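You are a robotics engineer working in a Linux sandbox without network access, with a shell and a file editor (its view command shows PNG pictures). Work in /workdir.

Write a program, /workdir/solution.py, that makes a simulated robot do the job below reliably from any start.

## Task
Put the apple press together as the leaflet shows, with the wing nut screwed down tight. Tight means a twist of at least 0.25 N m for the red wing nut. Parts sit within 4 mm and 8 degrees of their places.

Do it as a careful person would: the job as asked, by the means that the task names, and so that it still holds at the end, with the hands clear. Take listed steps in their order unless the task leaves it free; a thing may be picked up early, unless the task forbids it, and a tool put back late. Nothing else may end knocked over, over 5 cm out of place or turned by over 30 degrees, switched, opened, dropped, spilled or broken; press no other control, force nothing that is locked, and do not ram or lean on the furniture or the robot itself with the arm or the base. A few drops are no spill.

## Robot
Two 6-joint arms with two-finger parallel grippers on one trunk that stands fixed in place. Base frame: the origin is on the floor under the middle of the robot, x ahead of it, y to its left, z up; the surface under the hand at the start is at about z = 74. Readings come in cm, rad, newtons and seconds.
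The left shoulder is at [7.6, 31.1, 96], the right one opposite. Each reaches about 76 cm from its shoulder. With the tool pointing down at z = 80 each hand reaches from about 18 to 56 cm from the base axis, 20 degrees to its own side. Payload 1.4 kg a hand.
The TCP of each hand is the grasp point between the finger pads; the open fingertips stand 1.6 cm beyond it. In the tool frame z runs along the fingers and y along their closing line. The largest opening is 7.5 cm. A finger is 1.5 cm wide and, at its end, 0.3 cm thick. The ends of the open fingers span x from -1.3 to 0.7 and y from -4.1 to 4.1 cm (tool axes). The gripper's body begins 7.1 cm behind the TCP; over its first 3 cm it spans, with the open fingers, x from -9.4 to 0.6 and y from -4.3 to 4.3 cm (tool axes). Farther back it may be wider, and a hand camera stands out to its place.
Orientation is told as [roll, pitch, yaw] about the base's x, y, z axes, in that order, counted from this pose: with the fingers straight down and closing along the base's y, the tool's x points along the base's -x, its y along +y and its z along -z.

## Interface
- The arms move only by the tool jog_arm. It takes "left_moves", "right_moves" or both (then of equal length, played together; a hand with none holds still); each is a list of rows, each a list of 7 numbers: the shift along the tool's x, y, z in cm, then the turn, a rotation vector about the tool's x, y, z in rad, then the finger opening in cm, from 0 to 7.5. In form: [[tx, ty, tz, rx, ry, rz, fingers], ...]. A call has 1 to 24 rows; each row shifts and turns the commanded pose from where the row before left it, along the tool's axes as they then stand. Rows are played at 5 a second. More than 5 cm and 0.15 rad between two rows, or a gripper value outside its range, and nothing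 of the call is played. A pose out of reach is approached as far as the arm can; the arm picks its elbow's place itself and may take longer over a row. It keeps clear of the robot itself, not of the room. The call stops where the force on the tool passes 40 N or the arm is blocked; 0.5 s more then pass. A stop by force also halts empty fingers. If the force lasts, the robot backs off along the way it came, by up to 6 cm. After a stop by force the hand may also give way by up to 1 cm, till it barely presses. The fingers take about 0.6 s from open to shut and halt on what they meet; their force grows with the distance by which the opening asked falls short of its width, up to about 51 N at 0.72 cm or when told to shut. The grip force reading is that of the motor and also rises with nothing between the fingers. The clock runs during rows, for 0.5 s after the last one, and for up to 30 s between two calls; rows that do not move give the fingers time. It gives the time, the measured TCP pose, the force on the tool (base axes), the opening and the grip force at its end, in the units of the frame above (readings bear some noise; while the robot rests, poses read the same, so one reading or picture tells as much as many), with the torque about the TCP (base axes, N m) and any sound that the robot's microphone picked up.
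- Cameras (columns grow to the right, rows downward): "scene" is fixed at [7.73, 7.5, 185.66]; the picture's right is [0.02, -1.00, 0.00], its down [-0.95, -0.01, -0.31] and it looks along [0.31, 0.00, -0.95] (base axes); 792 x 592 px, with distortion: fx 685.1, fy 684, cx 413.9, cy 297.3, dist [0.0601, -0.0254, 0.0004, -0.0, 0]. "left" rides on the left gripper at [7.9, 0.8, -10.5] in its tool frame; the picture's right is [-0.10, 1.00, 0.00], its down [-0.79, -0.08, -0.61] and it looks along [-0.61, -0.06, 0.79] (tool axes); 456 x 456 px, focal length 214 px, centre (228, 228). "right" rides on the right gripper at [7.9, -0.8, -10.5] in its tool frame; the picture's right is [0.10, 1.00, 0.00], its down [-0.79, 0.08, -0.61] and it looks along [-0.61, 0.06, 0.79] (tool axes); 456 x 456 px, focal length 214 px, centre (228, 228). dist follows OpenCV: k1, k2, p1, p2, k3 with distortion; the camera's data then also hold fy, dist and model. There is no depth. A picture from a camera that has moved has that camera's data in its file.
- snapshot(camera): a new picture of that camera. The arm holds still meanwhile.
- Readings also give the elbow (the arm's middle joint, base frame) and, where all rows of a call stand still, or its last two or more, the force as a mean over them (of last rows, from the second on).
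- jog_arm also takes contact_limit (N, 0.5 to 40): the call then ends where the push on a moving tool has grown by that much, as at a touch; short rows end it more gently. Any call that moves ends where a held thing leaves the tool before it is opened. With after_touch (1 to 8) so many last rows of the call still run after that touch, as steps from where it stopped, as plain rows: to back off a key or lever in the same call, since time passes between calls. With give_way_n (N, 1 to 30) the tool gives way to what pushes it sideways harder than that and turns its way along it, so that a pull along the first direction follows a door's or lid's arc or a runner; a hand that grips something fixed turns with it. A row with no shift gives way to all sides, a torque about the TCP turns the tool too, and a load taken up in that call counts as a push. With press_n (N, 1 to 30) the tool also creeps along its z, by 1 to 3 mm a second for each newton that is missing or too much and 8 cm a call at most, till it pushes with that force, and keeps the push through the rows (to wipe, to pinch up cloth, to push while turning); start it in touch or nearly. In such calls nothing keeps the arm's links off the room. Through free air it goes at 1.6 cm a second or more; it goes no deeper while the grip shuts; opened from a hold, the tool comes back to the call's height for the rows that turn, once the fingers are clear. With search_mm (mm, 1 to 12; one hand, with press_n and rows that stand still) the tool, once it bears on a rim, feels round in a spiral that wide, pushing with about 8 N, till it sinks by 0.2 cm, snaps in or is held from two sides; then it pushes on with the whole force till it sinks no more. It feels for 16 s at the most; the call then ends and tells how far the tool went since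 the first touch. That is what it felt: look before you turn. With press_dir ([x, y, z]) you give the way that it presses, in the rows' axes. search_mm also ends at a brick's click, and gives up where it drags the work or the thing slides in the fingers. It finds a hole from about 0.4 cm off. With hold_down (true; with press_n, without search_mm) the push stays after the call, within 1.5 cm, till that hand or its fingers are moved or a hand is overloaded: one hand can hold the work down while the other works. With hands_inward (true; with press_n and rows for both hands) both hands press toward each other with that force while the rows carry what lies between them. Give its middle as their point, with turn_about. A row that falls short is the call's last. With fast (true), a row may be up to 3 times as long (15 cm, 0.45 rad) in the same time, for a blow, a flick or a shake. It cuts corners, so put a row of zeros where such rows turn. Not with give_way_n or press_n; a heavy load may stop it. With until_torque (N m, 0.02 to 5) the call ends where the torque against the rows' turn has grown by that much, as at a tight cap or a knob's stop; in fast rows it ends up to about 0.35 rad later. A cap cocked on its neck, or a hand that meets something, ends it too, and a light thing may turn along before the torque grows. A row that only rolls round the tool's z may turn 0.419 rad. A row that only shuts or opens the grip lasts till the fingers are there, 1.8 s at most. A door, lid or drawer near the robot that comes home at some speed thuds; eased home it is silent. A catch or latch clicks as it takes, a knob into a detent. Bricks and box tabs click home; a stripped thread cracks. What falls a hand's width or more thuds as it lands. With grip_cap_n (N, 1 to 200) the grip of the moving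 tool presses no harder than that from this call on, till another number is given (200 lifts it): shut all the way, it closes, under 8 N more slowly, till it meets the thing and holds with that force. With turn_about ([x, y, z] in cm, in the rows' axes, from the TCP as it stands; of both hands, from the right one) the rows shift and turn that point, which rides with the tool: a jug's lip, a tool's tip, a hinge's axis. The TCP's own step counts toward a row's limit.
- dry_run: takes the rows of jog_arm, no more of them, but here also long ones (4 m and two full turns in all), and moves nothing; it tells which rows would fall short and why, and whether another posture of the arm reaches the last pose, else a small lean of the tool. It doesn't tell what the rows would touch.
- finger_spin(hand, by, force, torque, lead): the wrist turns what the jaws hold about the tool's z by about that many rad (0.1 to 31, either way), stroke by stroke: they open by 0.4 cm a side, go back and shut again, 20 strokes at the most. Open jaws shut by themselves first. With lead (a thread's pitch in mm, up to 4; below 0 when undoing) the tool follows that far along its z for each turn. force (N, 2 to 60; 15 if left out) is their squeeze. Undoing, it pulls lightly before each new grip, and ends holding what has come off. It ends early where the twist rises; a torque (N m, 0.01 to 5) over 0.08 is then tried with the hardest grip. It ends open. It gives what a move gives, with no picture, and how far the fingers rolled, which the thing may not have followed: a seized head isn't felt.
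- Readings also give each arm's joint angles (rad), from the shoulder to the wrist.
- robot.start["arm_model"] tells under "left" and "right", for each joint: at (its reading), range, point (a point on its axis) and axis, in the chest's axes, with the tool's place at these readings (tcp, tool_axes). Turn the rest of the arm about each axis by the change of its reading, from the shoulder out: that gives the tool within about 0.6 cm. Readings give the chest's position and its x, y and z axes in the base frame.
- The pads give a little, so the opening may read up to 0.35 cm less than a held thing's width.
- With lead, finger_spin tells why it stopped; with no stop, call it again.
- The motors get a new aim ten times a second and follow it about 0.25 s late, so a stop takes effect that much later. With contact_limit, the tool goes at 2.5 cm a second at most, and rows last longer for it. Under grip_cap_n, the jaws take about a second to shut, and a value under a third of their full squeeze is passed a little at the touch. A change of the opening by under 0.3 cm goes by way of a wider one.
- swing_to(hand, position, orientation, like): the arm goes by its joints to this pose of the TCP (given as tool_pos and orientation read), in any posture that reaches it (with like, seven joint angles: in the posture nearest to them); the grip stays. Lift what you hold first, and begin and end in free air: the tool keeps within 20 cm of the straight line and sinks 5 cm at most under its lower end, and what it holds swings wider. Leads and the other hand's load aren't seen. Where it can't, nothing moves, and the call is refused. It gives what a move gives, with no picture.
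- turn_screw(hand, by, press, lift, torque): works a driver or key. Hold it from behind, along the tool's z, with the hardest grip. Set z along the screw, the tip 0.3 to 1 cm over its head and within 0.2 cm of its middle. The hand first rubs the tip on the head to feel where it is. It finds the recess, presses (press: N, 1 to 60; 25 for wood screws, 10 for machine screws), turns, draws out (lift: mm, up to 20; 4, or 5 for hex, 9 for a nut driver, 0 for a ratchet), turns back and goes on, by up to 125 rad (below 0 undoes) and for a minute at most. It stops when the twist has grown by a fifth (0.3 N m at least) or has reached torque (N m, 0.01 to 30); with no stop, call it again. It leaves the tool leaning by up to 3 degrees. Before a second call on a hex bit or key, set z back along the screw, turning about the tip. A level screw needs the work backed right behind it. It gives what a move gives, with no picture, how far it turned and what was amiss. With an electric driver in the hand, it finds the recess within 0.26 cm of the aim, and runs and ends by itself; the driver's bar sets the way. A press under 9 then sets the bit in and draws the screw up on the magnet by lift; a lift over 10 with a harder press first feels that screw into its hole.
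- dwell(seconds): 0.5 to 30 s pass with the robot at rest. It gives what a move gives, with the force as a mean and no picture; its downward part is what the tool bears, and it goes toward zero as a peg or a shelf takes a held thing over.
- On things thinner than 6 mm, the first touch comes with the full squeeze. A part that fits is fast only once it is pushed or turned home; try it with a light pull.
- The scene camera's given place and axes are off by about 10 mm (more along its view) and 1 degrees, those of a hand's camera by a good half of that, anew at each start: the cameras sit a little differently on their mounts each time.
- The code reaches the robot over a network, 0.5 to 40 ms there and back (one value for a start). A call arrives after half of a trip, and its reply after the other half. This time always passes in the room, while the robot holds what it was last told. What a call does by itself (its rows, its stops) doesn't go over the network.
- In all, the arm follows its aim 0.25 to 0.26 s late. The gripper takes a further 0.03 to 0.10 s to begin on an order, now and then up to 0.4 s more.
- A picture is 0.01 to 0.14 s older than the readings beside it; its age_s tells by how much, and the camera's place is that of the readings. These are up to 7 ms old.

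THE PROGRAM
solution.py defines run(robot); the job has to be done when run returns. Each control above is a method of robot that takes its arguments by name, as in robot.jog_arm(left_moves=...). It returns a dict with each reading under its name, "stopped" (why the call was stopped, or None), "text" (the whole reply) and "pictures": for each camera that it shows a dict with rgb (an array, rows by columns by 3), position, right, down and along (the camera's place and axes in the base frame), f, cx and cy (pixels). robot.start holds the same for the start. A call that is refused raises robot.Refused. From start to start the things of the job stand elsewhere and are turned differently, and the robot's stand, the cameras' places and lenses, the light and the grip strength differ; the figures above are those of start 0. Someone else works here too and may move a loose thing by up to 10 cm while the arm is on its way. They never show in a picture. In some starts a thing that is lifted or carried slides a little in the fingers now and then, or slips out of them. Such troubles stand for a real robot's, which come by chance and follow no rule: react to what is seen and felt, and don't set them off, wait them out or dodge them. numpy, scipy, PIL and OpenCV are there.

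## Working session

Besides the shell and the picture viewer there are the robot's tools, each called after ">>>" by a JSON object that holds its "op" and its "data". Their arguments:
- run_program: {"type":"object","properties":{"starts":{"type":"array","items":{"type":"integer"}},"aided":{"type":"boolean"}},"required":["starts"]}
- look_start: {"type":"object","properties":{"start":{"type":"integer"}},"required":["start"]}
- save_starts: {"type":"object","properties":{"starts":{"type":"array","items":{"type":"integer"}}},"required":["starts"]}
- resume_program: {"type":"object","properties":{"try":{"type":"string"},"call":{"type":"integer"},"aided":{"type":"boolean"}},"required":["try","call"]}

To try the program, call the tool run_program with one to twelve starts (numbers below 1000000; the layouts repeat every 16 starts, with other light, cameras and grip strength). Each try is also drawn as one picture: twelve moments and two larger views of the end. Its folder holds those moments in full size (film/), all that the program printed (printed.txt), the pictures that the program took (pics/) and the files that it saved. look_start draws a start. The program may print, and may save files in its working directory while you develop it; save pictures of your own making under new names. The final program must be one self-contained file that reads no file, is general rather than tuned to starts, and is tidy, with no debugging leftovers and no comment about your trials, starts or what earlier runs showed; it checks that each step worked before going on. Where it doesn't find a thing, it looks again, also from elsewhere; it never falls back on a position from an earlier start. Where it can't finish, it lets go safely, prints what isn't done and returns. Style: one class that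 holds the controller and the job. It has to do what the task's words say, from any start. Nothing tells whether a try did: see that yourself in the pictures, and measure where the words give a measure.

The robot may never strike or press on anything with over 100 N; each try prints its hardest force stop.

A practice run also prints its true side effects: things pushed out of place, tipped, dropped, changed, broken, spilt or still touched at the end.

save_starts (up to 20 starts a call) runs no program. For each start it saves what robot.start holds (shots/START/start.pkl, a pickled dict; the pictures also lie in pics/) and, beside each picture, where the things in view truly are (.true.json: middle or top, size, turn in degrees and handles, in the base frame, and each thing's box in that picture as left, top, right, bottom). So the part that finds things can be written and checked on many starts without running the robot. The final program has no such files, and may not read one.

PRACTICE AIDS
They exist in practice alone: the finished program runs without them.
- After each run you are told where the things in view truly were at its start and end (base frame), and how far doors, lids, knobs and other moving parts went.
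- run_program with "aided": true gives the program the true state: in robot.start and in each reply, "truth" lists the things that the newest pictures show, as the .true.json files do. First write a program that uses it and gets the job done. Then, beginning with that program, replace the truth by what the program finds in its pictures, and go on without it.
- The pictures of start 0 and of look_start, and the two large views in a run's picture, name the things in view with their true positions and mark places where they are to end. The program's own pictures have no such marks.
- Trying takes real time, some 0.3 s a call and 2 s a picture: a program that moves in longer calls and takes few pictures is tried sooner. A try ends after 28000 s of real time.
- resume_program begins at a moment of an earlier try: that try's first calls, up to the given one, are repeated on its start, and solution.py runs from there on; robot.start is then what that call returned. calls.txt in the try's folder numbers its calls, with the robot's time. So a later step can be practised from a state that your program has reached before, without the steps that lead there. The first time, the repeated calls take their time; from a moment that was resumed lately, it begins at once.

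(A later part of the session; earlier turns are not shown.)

View /workdir/v/leaf.png

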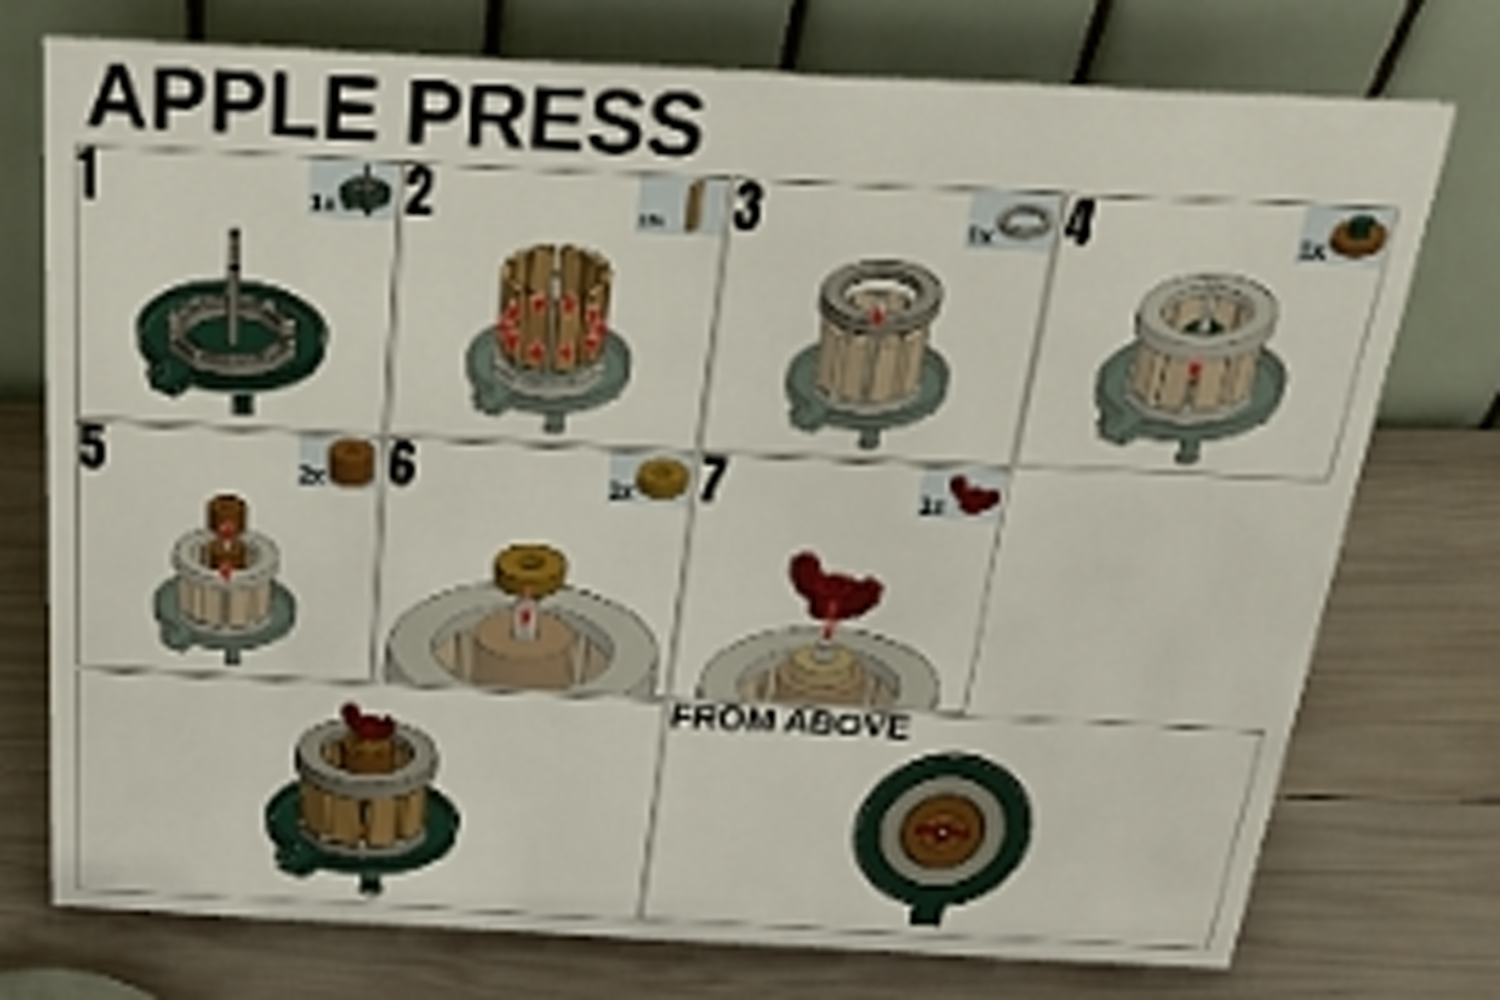

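View /workdir/v/base.png

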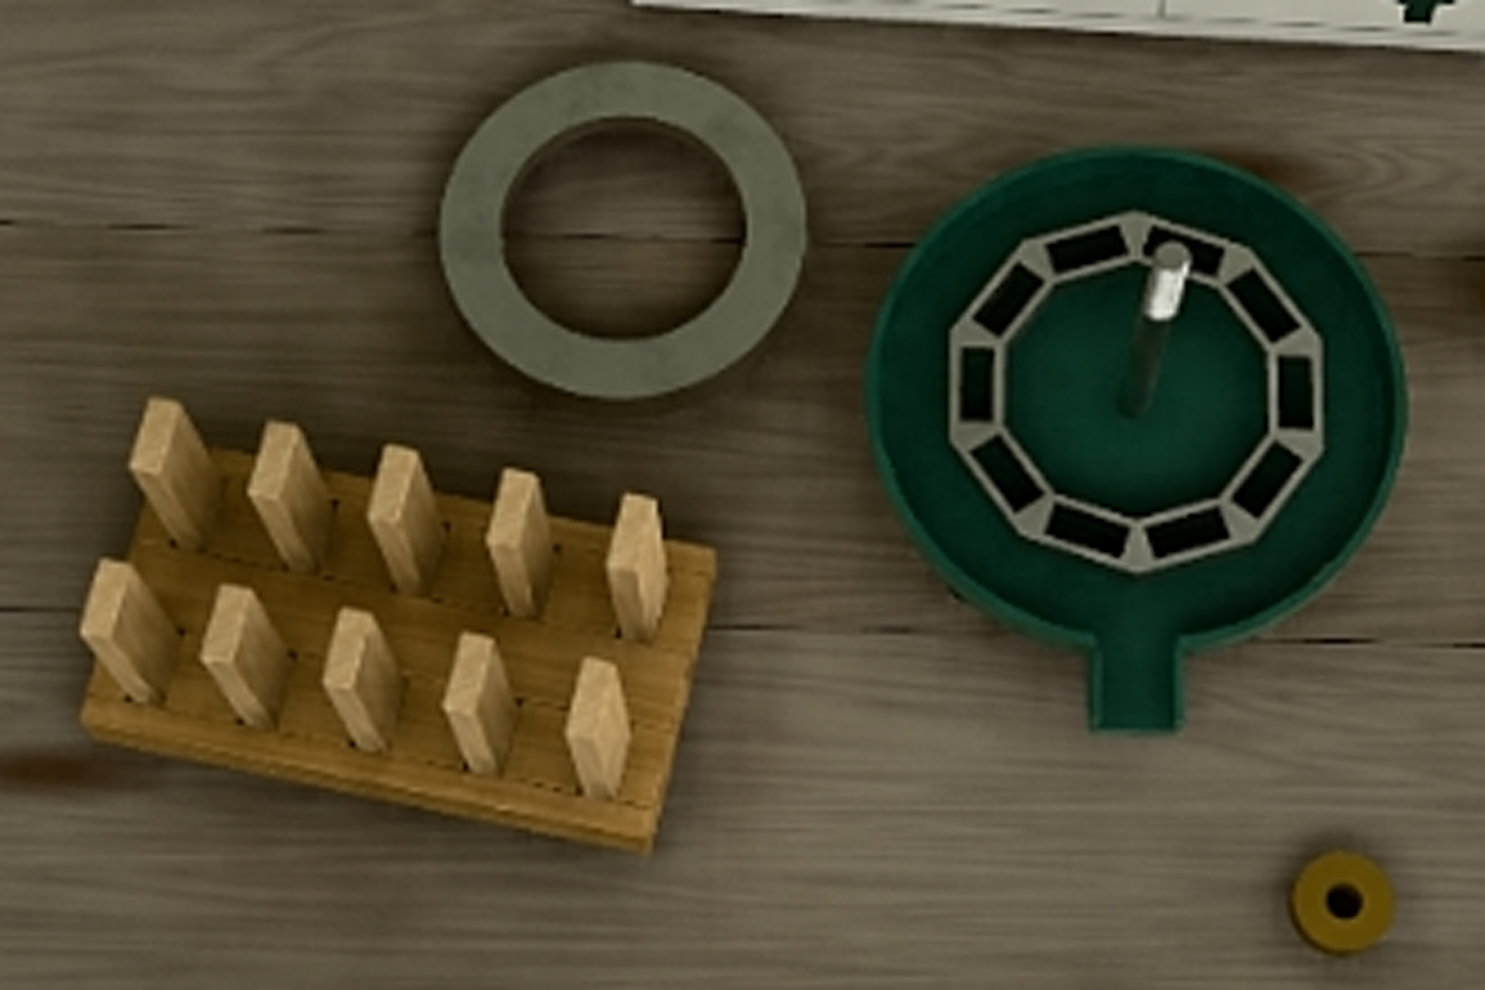

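View /workdir/v/m0.png

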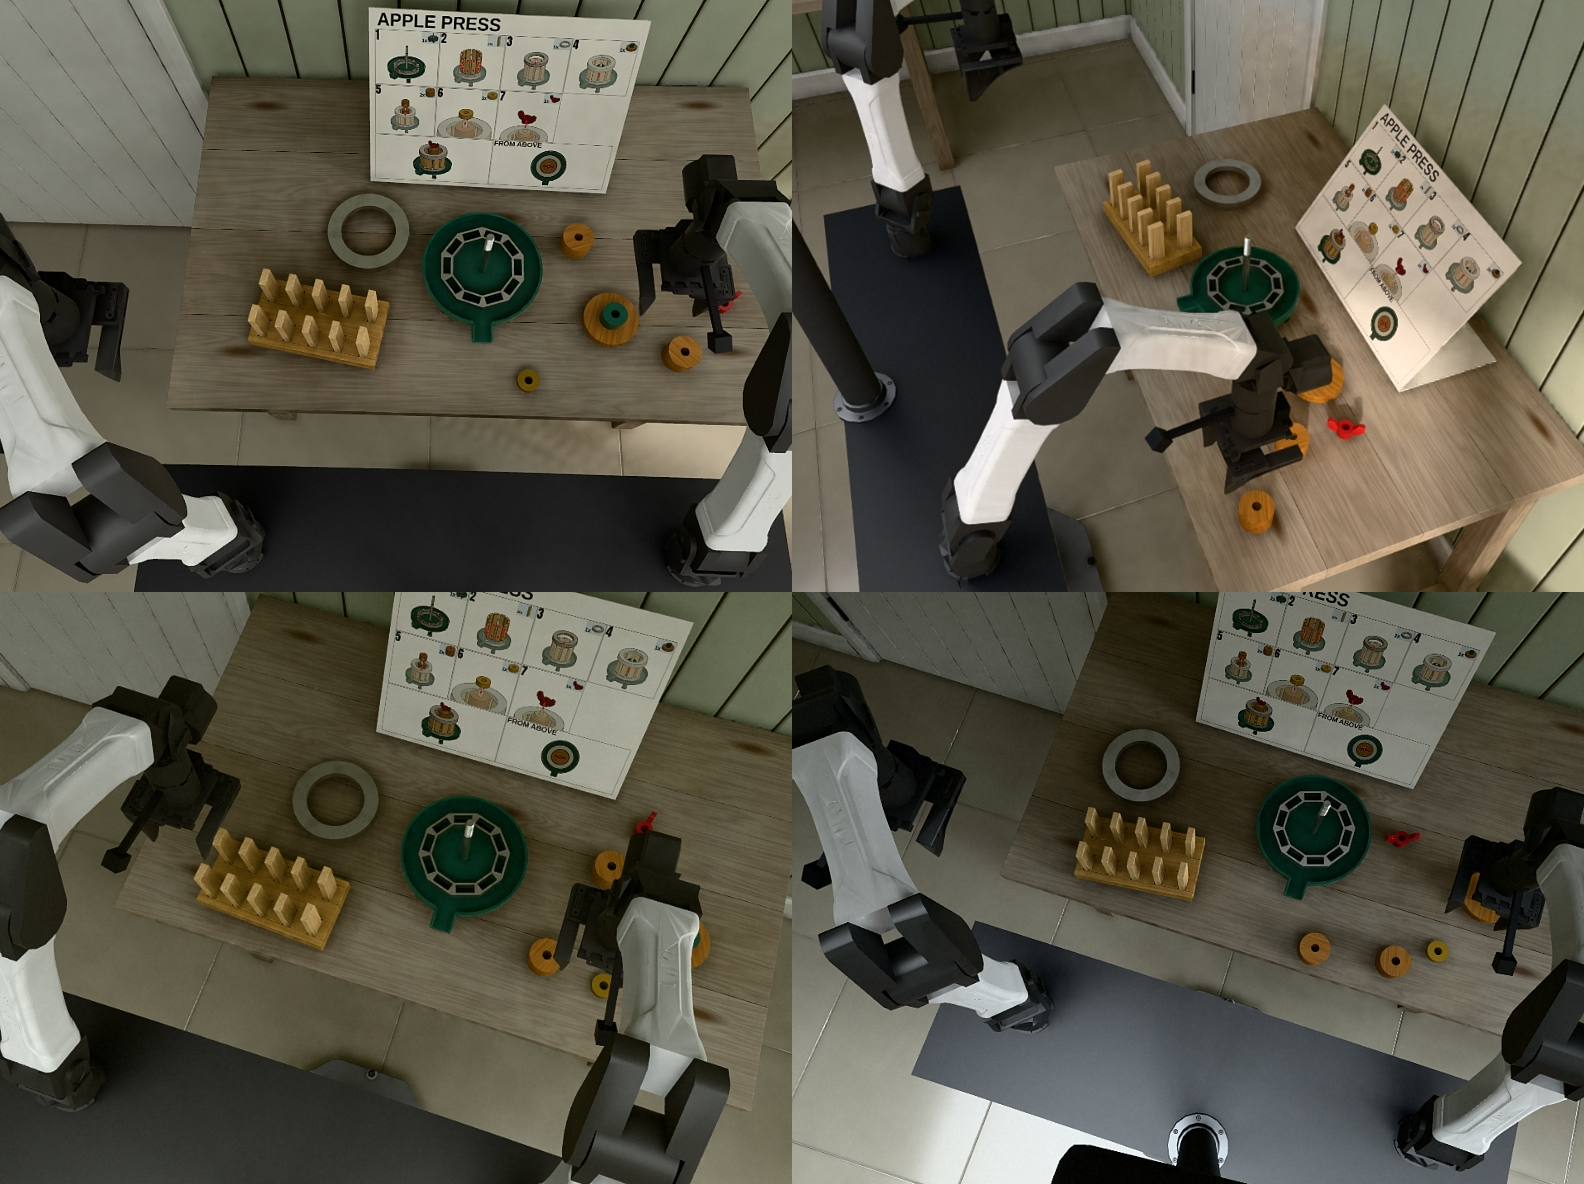

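View /workdir/v/m1.png

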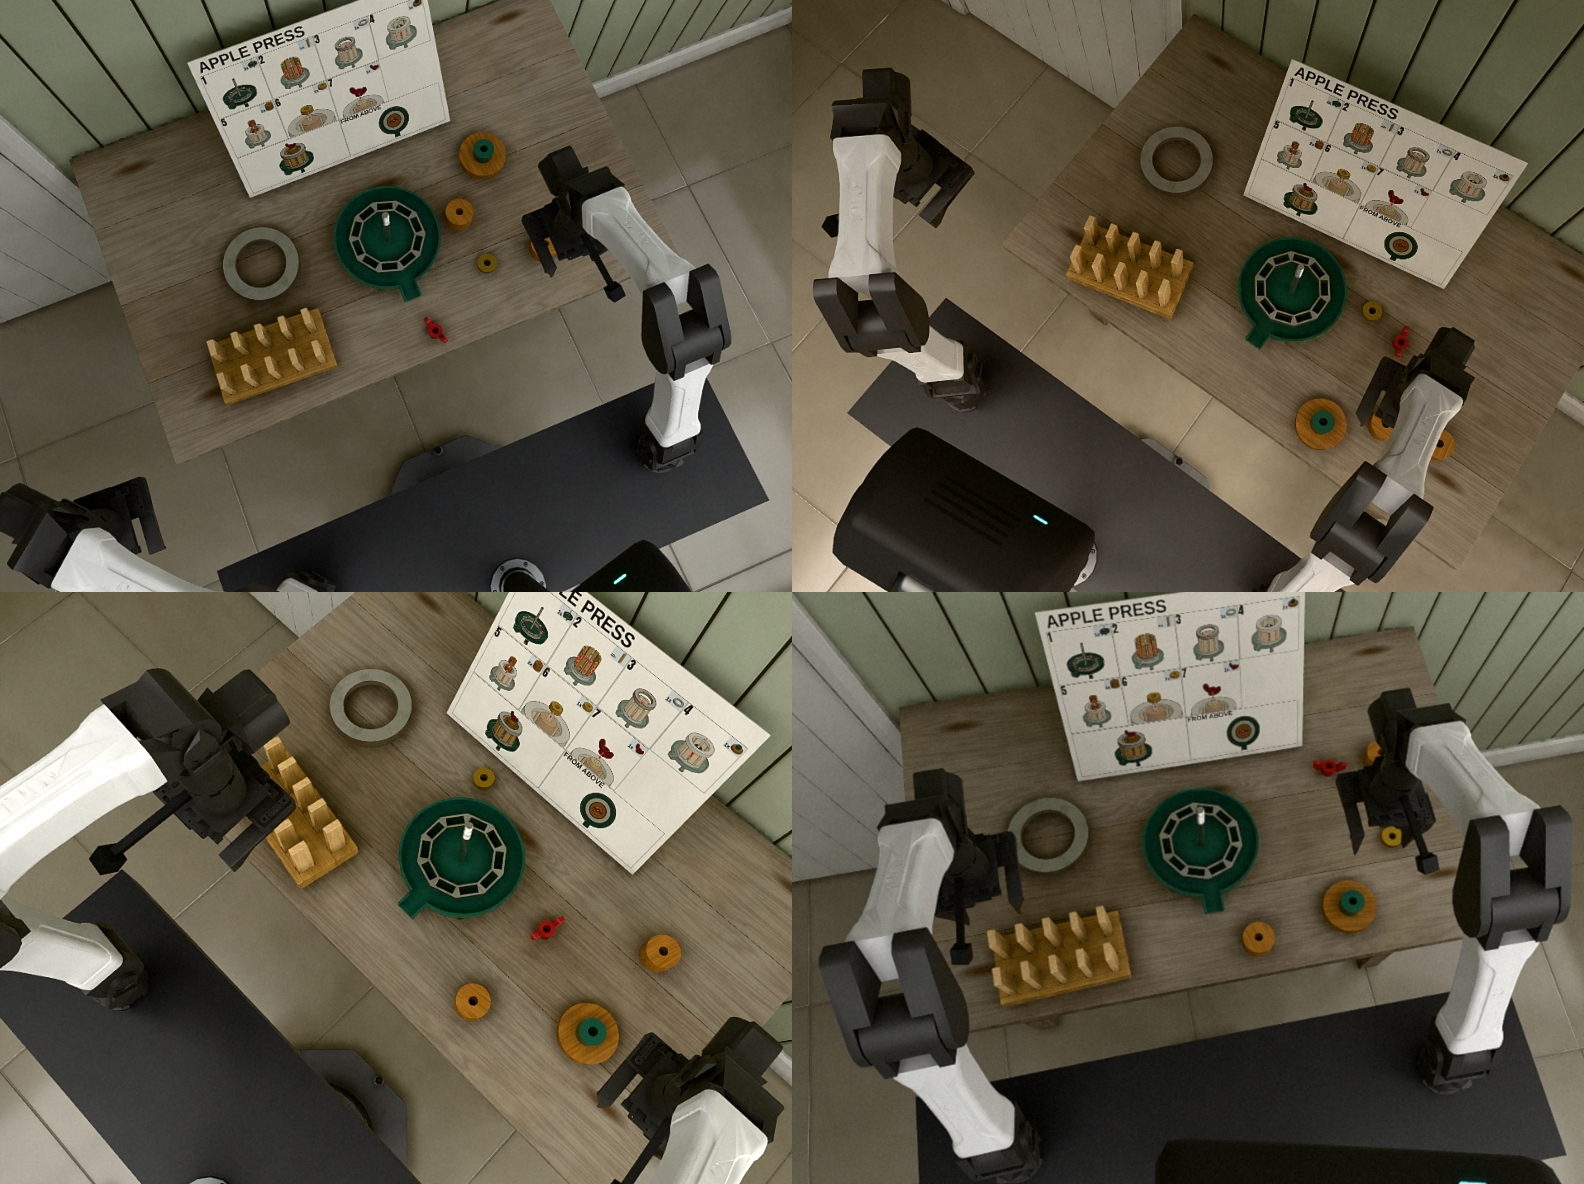

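View /workdir/v/m2.png

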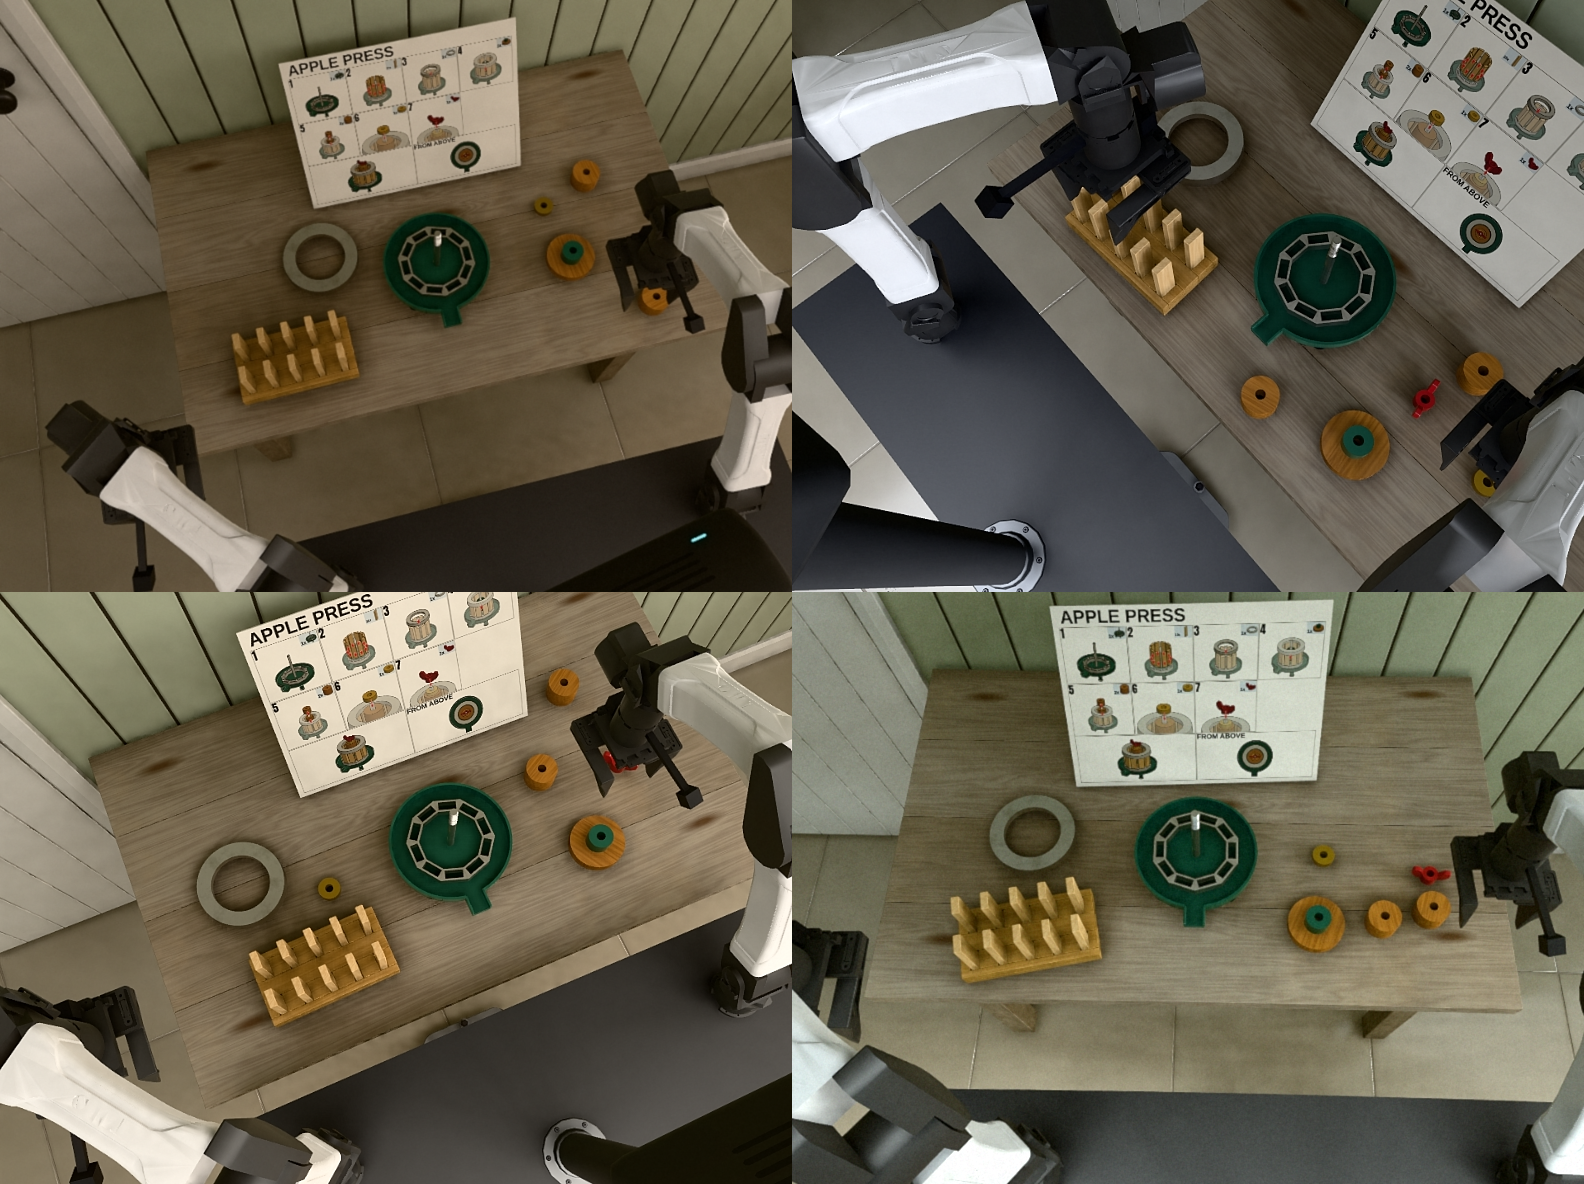

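View /workdir/v/m3.png

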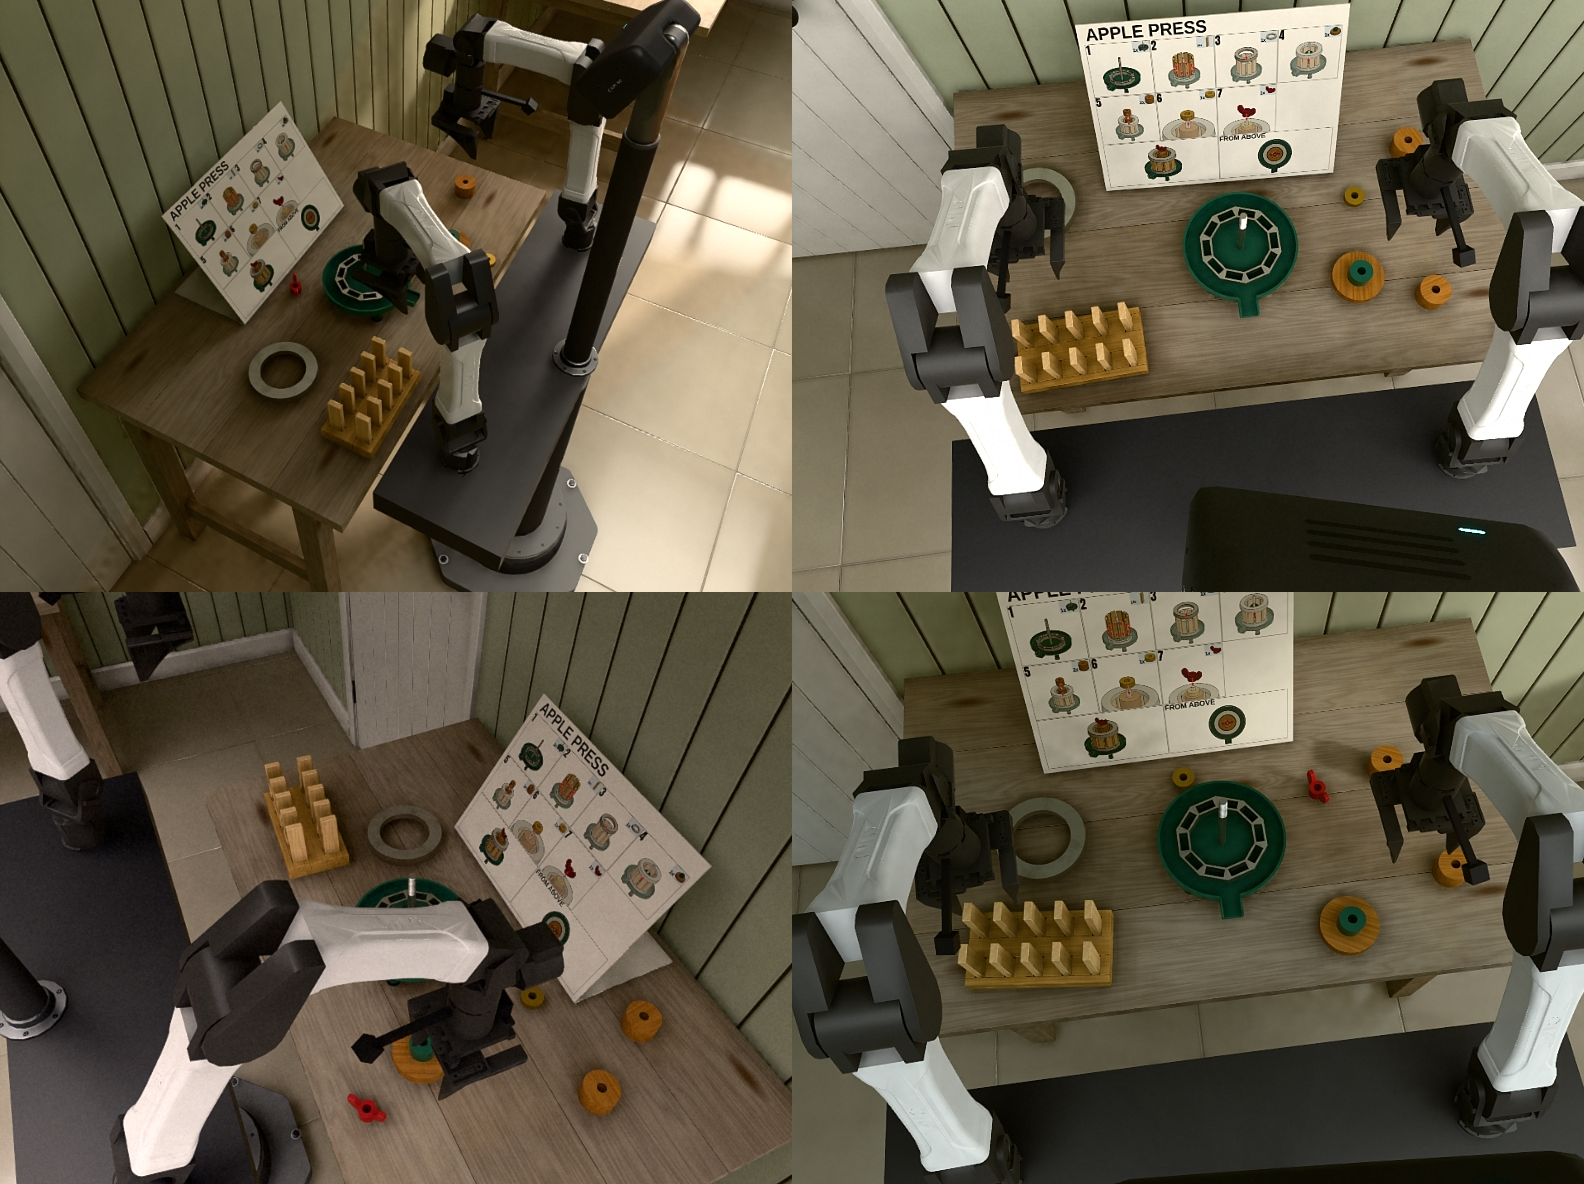

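```bash
cd /workdir; python3 -c "
import pickle,json,numpy as np
for i in range(16):
    s=pickle.load(open(f'shots/{i}/start.pkl','rb'))
    T={}
    for c in ['scene','left','right']:
        for t in json.load(open(f'shots/{i}/pics/000_{c}.true.json'))['things']:
            T[(t['name'],tuple(t['centre']))]=t
    print('==',i,'L',s['left_tool_pos'],'R',s['right_tool_pos'],s['chest position'],'cam',s['pictures']['scene']['position'],s['pictures']['scene']['f'],s['pictures']['left']['f'],s['pictures']['right']['f'])
    st=[t for k,t in T.items() if k[0]=='beech stave']
    print('  staves',len(st),np.mean([t['centre'] for t in st],0).round(1),st[0]['yaw'],st[0]['size'])
    print('  ',[(t['name'][-6:],t['centre'],t['size'] if i<0 else '') for k,t in T.items() if k[0]!='beech stave'])
"
```

```text
== 0 L [25.43, 46.6, 103.3] R [40.02, -30.04, 88.44] [0.01, -0.01, 96.0] cam [  7.73   7.5  185.66] 685.1 213.9 213.9
  staves 10 [40.3 23.2 80. ] -101.0 [1.2, 2.8, 10.0]
   [('l hoop', [57.1, 15.8, 74.9], ''), (' plate', [42.3, -25.1, 76.1], ''), (' block', [36.5, -35.9, 75.7], ''), (' block', [56.1, -20.1, 75.7], ''), ('collar', [31.6, -11.3, 74.6], ''), ('ng nut', [45.5, -43.9, 75.5], '')]
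== 1 L [22.71, 49.65, 103.35] R [40.0, -30.07, 88.45] [0.02, 0.0, 95.99] cam [ 18.54 -79.91 187.35] 800.9 213.9 213.9
  staves 10 [49.3 30.  80. ] -81.0 [1.2, 2.8, 10.0]
   [('l hoop', [68.7, 37.8, 74.9], ''), (' plate', [64.6, -13.7, 76.1], ''), (' block', [45.1, -33.0, 75.7], ''), (' block', [55.1, -24.1, 75.7], ''), ('collar', [52.5, -15.7, 74.6], ''), ('ng nut', [64.4, -24.6, 75.5], '')]
== 2 L [40.08, 29.99, 88.61] R [39.84, -30.09, 88.45] [-0.0, 0.0, 96.0] cam [ 15.35 -12.17 181.86] 708.8 213.9 213.9
  staves 10 [40.4 18.3 80. ] -93.0 [1.2, 2.8, 10.0]
   [('l hoop', [58.5, 14.5, 74.9], ''), (' plate', [52.4, -44.1, 76.1], ''), (' block', [43.4, -25.0, 75.7], ''), (' block', [60.3, -31.1, 75.7], ''), ('collar', [42.1, -34.6, 74.6], ''), ('ng nut', [69.0, -34.9, 75.5], '')]
== 3 L [22.61, 49.07, 103.36] R [39.95, -30.08, 88.46] [-0.02, 0.0, 96.01] cam [  9.92   4.1  187.1 ] 656.0 213.9 213.9
  staves 10 [36.3 24.  80. ] -84.0 [1.2, 2.8, 10.0]
   [('l hoop', [52.8, 29.5, 74.9], ''), (' plate', [48.3, -35.9, 76.1], ''), (' block', [31.9, -23.0, 75.7], ''), (' block', [29.9, -9.6, 75.7], ''), ('collar', [36.3, -30.0, 74.6], ''), ('ng nut', [53.9, -19.1, 75.5], '')]
== 4 L [22.78, 48.9, 103.36] R [40.0, -30.07, 88.46] [-0.0, 0.0, 96.01] cam [ 17.59  10.13 220.75] 800.9 213.9 213.9
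  staves 10 [47.4 24.1 80. ] -93.0 [1.2, 2.8, 10.0]
   [('l hoop', [64.7, 20.0, 74.9], ''), (' plate', [68.9, -27.3, 76.1], ''), (' block', [47.4, -30.4, 75.7], ''), (' block', [59.3, -18.1, 75.7], ''), ('collar', [48.7, -19.4, 74.6], ''), ('ng nut', [40.3, -5.2, 75.5], '')]
== 5 L [24.01, 47.89, 103.37] R [40.05, -30.06, 88.45] [0.01, -0.0, 96.0] cam [  9.1  -13.2  219.39] 800.9 213.9 213.9
  staves 10 [40.8 23.4 80. ] -76.0 [1.2, 2.8, 10.0]
   [('l hoop', [64.2, 29.8, 74.9], ''), (' plate', [37.7, -21.4, 76.1], ''), (' block', [44.0, -30.6, 75.7], ''), (' block', [46.6, -39.9, 75.7], ''), ('collar', [60.9, -17.7, 74.6], ''), ('ng nut', [58.8, -25.1, 75.5], '')]
== 6 L [26.86, 29.07, 103.42] R [39.98, -30.11, 88.45] [0.02, -0.0, 96.0] cam [ 21.76  -8.57 182.52] 695.5 213.9 213.9
  staves 10 [40.8 36.2 80. ] -100.0 [1.2, 2.8, 10.0]
   [('l hoop', [64.4, 42.3, 74.9], ''), (' plate', [48.5, -20.8, 76.1], ''), (' block', [39.5, -5.3, 75.7], ''), (' block', [65.6, -20.7, 75.7], ''), ('collar', [68.6, 19.3, 74.6], ''), ('ng nut', [56.2, -5.8, 75.5], '')]
== 7 L [39.96, 30.09, 88.57] R [40.02, -30.16, 88.46] [-0.0, -0.0, 96.01] cam [  6.3    4.47 183.77] 665.4 213.9 213.9
  staves 10 [34.6 22.8 80. ] -88.0 [1.2, 2.8, 10.0]
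   [('l hoop', [57.1, 22.4, 74.9], ''), (' plate', [34.5, -26.5, 76.1], ''), (' block', [61.1, -39.0, 75.7], ''), (' block', [31.5, -9.9, 75.7], ''), ('collar', [45.7, -37.3, 74.6], ''), ('ng nut', [61.0, -29.6, 75.5], '')]
== 8 L [23.39, 48.52, 103.35] R [40.02, -30.07, 88.45] [-0.01, 0.0, 96.01] cam [  4.48  17.07 218.04] 800.9 213.9 213.9
  staves 10 [48.2 30.6 80. ] -89.0 [1.2, 2.8, 10.0]
   [('l hoop', [67.0, 22.3, 74.9], ''), (' plate', [55.9, -23.9, 76.1], ''), (' block', [43.7, -36.1, 75.7], ''), (' block', [71.4, -31.6, 75.7], ''), ('collar', [67.5, -22.2, 74.6], ''), ('s base', [58.2, 1.5, 82.9], '')]
== 9 L [27.31, 19.17, 103.47] R [40.02, -29.98, 88.45] [-0.02, 0.0, 96.01] cam [ 13.56 -17.55 177.53] 754.0 213.9 213.9
  staves 10 [35.1 24.7 80. ] -87.0 [1.2, 2.8, 10.0]
   [('l hoop', [52.7, 31.8, 74.9], ''), (' plate', [36.8, -17.5, 76.1], ''), (' block', [31.7, -4.4, 75.7], ''), (' block', [56.2, -22.1, 75.7], ''), ('collar', [46.2, -32.4, 74.6], ''), ('ng nut', [48.2, -19.6, 75.5], '')]
== 10 L [24.17, 47.79, 103.35] R [40.0, -29.95, 88.43] [-0.01, 0.01, 96.0] cam [ 10.49  15.59 189.28] 742.6 213.9 213.9
  staves 10 [34.1 22.6 80. ] -89.0 [1.2, 2.8, 10.0]
   [('l hoop', [52.0, 30.2, 74.9], ''), (' plate', [35.9, -26.3, 76.1], ''), (' block', [50.6, -22.9, 75.7], ''), (' block', [63.7, -33.2, 75.7], ''), ('collar', [45.8, 17.3, 74.6], ''), ('ng nut', [47.2, -36.0, 75.5], '')]
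== 11 L [19.79, 52.03, 103.39] R [40.05, -30.13, 88.45] [0.01, 0.01, 96.0] cam [  5.97   8.8  179.23] 698.0 213.9 213.9
  staves 10 [41.  37.5 80. ] -78.0 [1.2, 2.8, 10.0]
   [('l hoop', [59.1, 39.1, 74.9], ''), (' plate', [43.9, -7.9, 76.1], ''), (' block', [46.3, -26.2, 75.7], ''), (' block', [44.6, -18.4, 75.7], ''), ('collar', [56.1, -9.7, 74.6], ''), ('ng nut', [52.8, -26.8, 75.5], '')]
== 12 L [24.18, 12.9, 103.42] R [30.75, -30.12, 103.34] [0.0, -0.01, 96.02] cam [-16.39  96.11 214.94] 800.9 213.9 213.9
  staves 10 [28.6 22.4 80. ] -90.0 [1.2, 2.8, 10.0]
   [('l hoop', [48.7, 24.2, 74.9], ''), (' plate', [33.9, -24.7, 76.1], ''), (' block', [39.2, -43.7, 75.7], ''), (' block', [47.5, -24.7, 75.7], ''), ('collar', [24.3, -24.6, 74.6], ''), ('ng nut', [58.9, 3.9, 75.5], '')]
== 13 L [39.99, 30.07, 88.46] R [39.98, -30.09, 88.53] [-0.02, -0.01, 96.01] cam [  4.21   5.79 185.24] 660.6 213.9 213.9
  staves 10 [30.1 25.3 80. ] -87.0 [1.2, 2.8, 10.0]
   [('l hoop', [58.1, 31.8, 74.9], ''), (' plate', [37.7, -23.5, 76.1], ''), (' block', [61.7, -36.5, 75.7], ''), (' block', [33.2, -35.5, 75.7], ''), ('collar', [53.1, -25.7, 74.6], ''), (' stand', [30.1, 25.3, 75.4], '')]
== 14 L [23.23, 48.65, 103.4] R [40.01, -30.1, 88.46] [-0.01, 0.01, 96.0] cam [ 23.28 -59.5  166.43] 655.5 213.9 213.9
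  staves 10 [41.6 28.  80. ] -94.0 [1.2, 2.8, 10.0]
   [('l hoop', [58.3, 19.1, 74.9], ''), (' plate', [42.8, -22.6, 76.1], ''), (' block', [75.1, -31.8, 75.7], ''), (' block', [62.9, -38.5, 75.7], ''), ('collar', [62.6, -21.2, 74.6], ''), ('ng nut', [32.1, -27.4, 75.5], '')]
== 15 L [39.95, 29.91, 88.57] R [40.0, -30.11, 88.45] [-0.0, 0.01, 96.01] cam [  4.78   3.67 178.83] 713.2 213.9 213.9
  staves 10 [36.5 25.5 80. ] -96.0 [1.2, 2.8, 10.0]
   [('l hoop', [54.8, 24.7, 74.9], ''), (' plate', [34.4, -21.1, 76.1], ''), (' block', [41.4, -38.6, 75.7], ''), (' block', [60.6, -32.1, 75.7], ''), ('collar', [63.0, 1.0, 74.6], ''), ('ng nut', [58.0, -20.5, 75.5], '')]
```

```bash
cd /workdir; python3 -c "
import pickle,json,numpy as np
for i in range(16):
    for c in ['scene','left','right']:
        for t in json.load(open(f'shots/{i}/pics/000_{c}.true.json'))['things']:
            if t['name'] not in ('beech stave','steel hoop','round pressing plate','spacer block','brass thrust collar','red wing nut'): print(i,c,t)
S={}
for i in range(16):
    for c in ['scene','left','right']:
        for t in json.load(open(f'shots/{i}/pics/000_{c}.true.json'))['things']:
            S.setdefault(t['name'],set()).add((tuple(t['size']),tuple(t['foot_top_z'])))
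print(S)
"
```

```text
8 scene {'name': 'green press base', 'centre': [58.2, 1.5, 82.9], 'size': [19.8, 22.4, 17.8], 'yaw': -90.0, 'tilt': 0, 'foot_top_z': [74.0, 91.7], 'box': [383, 212, 490, 329]}
8 left {'name': 'green press base', 'centre': [58.2, 1.5, 82.9], 'size': [19.8, 22.4, 17.8], 'yaw': -90.0, 'tilt': 0, 'foot_top_z': [74.0, 91.7], 'box': [15, 255, 103, 344]}
8 right {'name': 'green press base', 'centre': [58.2, 1.5, 82.9], 'size': [19.8, 22.4, 17.8], 'yaw': -90.0, 'tilt': 0, 'foot_top_z': [74.0, 91.7], 'box': [347, 226, 456, 347]}
13 scene {'name': 'stave stand', 'centre': [30.1, 25.3, 75.4], 'size': [21.0, 11.2, 2.8], 'yaw': -87.0, 'tilt': 0, 'foot_top_z': [74.0, 76.8], 'box': [225, 306, 357, 393]}
13 left {'name': 'stave stand', 'centre': [30.1, 25.3, 75.4], 'size': [21.0, 11.2, 2.8], 'yaw': -87.0, 'tilt': 0, 'foot_top_z': [74.0, 76.8], 'box': [11, 0, 279, 153]}
13 right {'name': 'stave stand', 'centre': [30.1, 25.3, 75.4], 'size': [21.0, 11.2, 2.8], 'yaw': -87.0, 'tilt': 0, 'foot_top_z': [74.0, 76.8]}
{'beech stave': {((1.2, 2.8, 10.0), (75.0, 85.0))}, 'steel hoop': {((14.4, 14.4, 1.9), (74.0, 75.9))}, 'round pressing plate': {((9.0, 8.8, 4.3), (74.0, 78.3))}, 'spacer block': {((5.2, 5.2, 3.5), (74.0, 77.5))}, 'brass thrust collar': {((3.6, 3.4, 1.2), (74.0, 75.2))}, 'red wing nut': {((6.0, 2.5, 3.0), (74.0, 77.0))}, 'green press base': {((19.8, 22.4, 17.8), (74.0, 91.7))}, 'stave stand': {((21.0, 11.2, 2.8), (74.0, 76.8))}}
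```

>>> {"op": "look_start", "data": {"start": 8}}

```text
time: 0.0
left_tool_pos: [23.39, 48.52, 103.35]
left_orientation: [0.01, 0.0, 0.005]
left_force: [-0.7, 0.0, -0.1]
left_ft_torque: [0.06, -0.03, -0.01]
left_gripper_width: 7.5
left_grip_force: 0.0
left_joint angles: [-0.7, 0.065, 0.0, 1.545, 1.524, 1.578, -0.695]
left_elbow: [8.9, 32.4, 122.32]
right_tool_pos: [40.02, -30.07, 88.45]
right_orientation: [-0.004, -0.007, 0.004]
right_force: [-0.3, -0.6, 0.3]
right_ft_torque: [-0.02, -0.01, 0.0]
right_gripper_width: 7.5
right_grip_force: 0.0
right_joint angles: [0.0, 0.473, 0.0, 1.618, 1.044, 1.574, -0.005]
right_elbow: [19.98, -30.0, 119.5]
chest position: [-0.01, 0.0, 96.01]
chest axes: [[1.0, 0.0, 0.0], [0.0, 1.0, 0.0], [0.0, 0.0, 1.0]]
pictures: runs/002_start8/pics/000_scene.png, runs/002_start8/pics/000_right.png, runs/002_start8/pics/000_left.png
```

View /workdir/runs/002_start8/pics/000_scene.png

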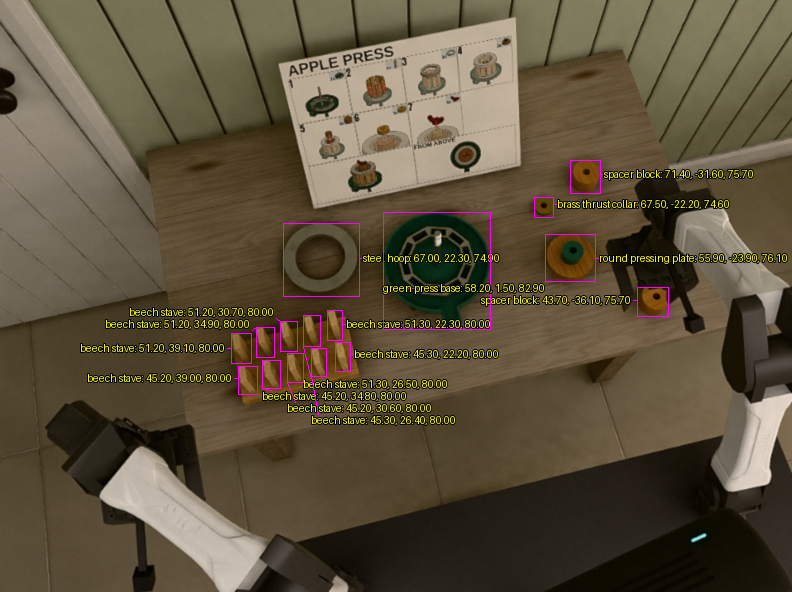

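```bash
cd /workdir; cat > lib0.py <<'E'
import pickle,json,numpy as np,cv2
from scipy.spatial.transform import Rotation as Ro
def load(i): return pickle.load(open(f'/workdir/shots/{i}/start.pkl','rb'))
def truth(i):
    T={}
    for c in ['scene','left','right']:
        for t in json.load(open(f'/workdir/shots/{i}/pics/000_{c}.true.json'))['things']:
            T[(t['name'],tuple(t['centre']))]=t
    return list(T.values())
def proj(p,P):
    R=np.array([p['right'],p['down'],p['along']]); q=(np.asarray(P,float)-p['position'])@R.T
    x=q[...,0]/q[...,2]; y=q[...,1]/q[...,2]
    if 'dist' in p:
        k1,k2,p1,p2,k3=p['dist']; r=x*x+y*y; s=1+k1*r+k2*r*r+k3*r**3
        x,y=x*s+2*p1*x*y+p2*(r+2*x*x),y*s+p1*(r+2*y*y)+2*p2*x*y
    return np.stack([p['cx']+p['f']*x,p['cy']+p.get('fy',p['f'])*y],-1)
def ortho(p,z,x0=15,x1=90,y0=-55,y1=55,res=0.15):
    X,Y=np.meshgrid(np.arange(x1,x0,-res),np.arange(y1,y0,-res),indexing='ij')
    uv=proj(p,np.stack([X,Y,np.full_like(X,z)],-1)).astype(np.float32)
    return cv2.remap(p['rgb'],uv[...,0],uv[...,1],cv2.INTER_CUBIC),X,Y
E
python3 -c "
from lib0 import *
for i in range(16):
    s=load(i);p=s['pictures']['scene']
    im,X,Y=ortho(p,79)
    f=im.astype(float); g=(f[...,1]>1.6*f[...,0]+3)&(f[...,1]>15)
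    g=cv2.morphologyEx(g.astype(np.uint8),cv2.MORPH_CLOSE,np.ones((15,15)))
    n,l,st,c=cv2.connectedComponentsWithStats(g); k=1+np.argmax(st[1:,4]); m=l==k
    x=X[m].max()-9.9; y=(Y[m].max()+Y[m].min())/2
    print(i,round(x,1),round(y,1),'w',round(Y[m].max()-Y[m].min(),1),'dL',round(np.hypot(x-6,y-30),1),'dR',round(np.hypot(x-6,y+30),1), p.get('dist'))
"
```

```text
0 47.7 -3.1 w 19.6 dL 53.3 dR 49.6 [ 0.0601 -0.0254  0.0004 -0.      0.    ]
1 59.1 8.4 w 20.4 dL 57.3 dR 65.5 [ 0.0601 -0.0254  0.0004 -0.      0.    ]
2 53.7 -8.4 w 19.5 dL 61.3 dR 52.3 [ 0.0601 -0.0254  0.0004 -0.      0.    ]
3 48.1 -1.7 w 19.5 dL 52.7 dR 50.8 [ 0.0601 -0.0254  0.0004 -0.      0.    ]
4 62.7 -3.0 w 19.8 dL 65.6 dR 62.8 [ 0.0601 -0.0254  0.0004 -0.      0.    ]
5 52.3 -1.5 w 19.5 dL 56.1 dR 54.4 [ 0.0601 -0.0254  0.0004 -0.      0.    ]
6 53.2 12.3 w 19.8 dL 50.5 dR 63.4 [ 0.0601 -0.0254  0.0004 -0.      0.    ]
7 49.9 -3.2 w 19.5 dL 55.1 dR 51.5 [ 0.0601 -0.0254  0.0004 -0.      0.    ]
8 58.9 -1.5 w 19.6 dL 61.6 dR 60.1 [ 0.0601 -0.0254  0.0004 -0.      0.    ]
9 52.3 1.5 w 19.6 dL 54.4 dR 56.1 [ 0.0601 -0.0254  0.0004 -0.      0.    ]
10 43.5 -4.9 w 19.0 dL 51.2 dR 45.1 [ 0.0601 -0.0254  0.0004 -0.      0.    ]
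11 54.0 11.6 w 19.3 dL 51.4 dR 63.5 [ 0.0601 -0.0254  0.0004 -0.      0.    ]
12 50.4 -2.0 w 18.6 dL 54.7 dR 52.5 [ 0.0601 -0.0254  0.0004 -0.      0.    ]
13 46.6 -5.1 w 19.6 dL 53.7 dR 47.7 [ 0.0601 -0.0254  0.0004 -0.      0.    ]
14 48.7 4.2 w 8.2 dL 49.9 dR 54.8 [ 0.0601 -0.0254  0.0004 -0.      0.    ]
15 47.7 -3.5 w 19.5 dL 53.5 dR 49.4 [ 0.0601 -0.0254  0.0004 -0.      0.    ]
```

```bash
cd /workdir; cat > kin.py <<'E'
from lib0 import *
def fk_model(m,q):
    T=np.eye(4)
    for i in range(7):
        a=np.array(m['axis'][i]);
        if not a.any(): continue
        a=a/np.linalg.norm(a);R=Ro.from_rotvec(a*(q[i]-m['at'][i])).as_matrix();p=np.array(m['point'][i])
        A=np.eye(4);A[:3,:3]=R;A[:3,3]=p-R@p;T=T@A
    E=np.eye(4);E[:3,:3]=np.array(m['tool_axes']).T;E[:3,3]=m['tcp']
    return T@E,T
def zero_model(m,q0):
    T=np.eye(4);out=[]
    for i in range(7):
        a=np.array(m['axis'][i]);p=np.array(m['point'][i])
        out.append(((T[:3,:3]@p+T[:3,3]).round(2),(T[:3,:3]@a).round(3)))
        if not a.any(): continue
        a=a/np.linalg.norm(a);R=Ro.from_rotvec(a*(q0[i]-m['at'][i])).as_matrix()
        A=np.eye(4);A[:3,:3]=R;A[:3,3]=p-R@p;T=T@A
    return out
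if __name__=='__main__':
  for st in (0,12):
    s=load(st)
    for h in ('left','right'):
        m=s['arm_model'][h];q0=[0,0,0,np.pi/2,0,np.pi/2,0]
        for o in zero_model(m,q0):print(o)
        print(fk_model(m,q0)[0].round(3))
E
python3 kin.py
```

```text
(array([ 6.  , 30.  , -4.09]), array([ 0.,  0., -1.]))
(array([ 8.01, 30.  , -0.  ]), array([0., 1., 0.]))
(array([ 8.01, 30.  , -0.  ]), array([0., 0., 0.]))
(array([ 8. , 30. , 26.4]), array([0., 1., 0.]))
(array([32.5, 30. , 32.4]), array([0., 1., 0.]))
(array([39.9 , 30.  , 36.35]), array([ 0., -0.,  1.]))
(array([43.43, 30.  , 32.4 ]), array([-1.,  0.,  0.]))
[[-0.     0.     1.    56.529]
 [ 0.     1.    -0.    29.993]
 [-1.    -0.    -0.    28.006]
 [ 0.     0.     0.     1.   ]]
(array([  6.  , -30.  ,  -4.09]), array([0., 0., 1.]))
(array([  8., -30.,   0.]), array([0., 1., 0.]))
(array([  8., -30.,   0.]), array([0., 0., 0.]))
(array([  7.99, -30.  ,  26.4 ]), array([ 0.,  1., -0.]))
(array([ 32.5 , -30.  ,  32.41]), array([ 0.,  1., -0.]))
(array([ 39.9 , -30.  ,  36.36]), array([ 0., -0., -1.]))
(array([ 43.43, -30.  ,  32.41]), array([ 1., -0.,  0.]))
[[  0.      0.      1.     56.53 ]
 [  0.      1.     -0.    -30.009]
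 [ -1.     -0.      0.     28.006]
 [  0.      0.      0.      1.   ]]
(array([ 6.  , 30.  , -4.09]), array([ 0.,  0., -1.]))
(array([ 8., 30.,  0.]), array([0., 1., 0.]))
(array([ 8., 30.,  0.]), array([0., 0., 0.]))
(array([ 8. , 30. , 26.4]), array([ 0.,  1., -0.]))
(array([32.5 , 29.99, 32.4 ]), array([ 0.,  1., -0.]))
(array([39.9 , 29.99, 36.36]), array([ 0., -0.,  1.]))
(array([43.43, 29.99, 32.4 ]), array([-1.,  0., -0.]))
[[-0.     0.     1.    56.528]
 [-0.     1.    -0.    29.991]
 [-1.    -0.     0.    28.007]
 [ 0.     0.     0.     1.   ]]
(array([  6.  , -30.  ,  -4.09]), array([0., 0., 1.]))
(array([  8., -30.,   0.]), array([0., 1., 0.]))
(array([  8., -30.,   0.]), array([0., 0., 0.]))
(array([  8.01, -29.99,  26.4 ]), array([0., 1., 0.]))
(array([ 32.5, -30. ,  32.4]), array([0., 1., 0.]))
(array([ 39.9 , -30.  ,  36.35]), array([ 0., -0., -1.]))
(array([ 43.43, -30.  ,  32.4 ]), array([1., 0., 0.]))
[[  0.      0.      1.     56.534]
 [ -0.      1.      0.    -30.001]
 [ -1.     -0.      0.     27.998]
 [  0.      0.      0.      1.   ]]
```

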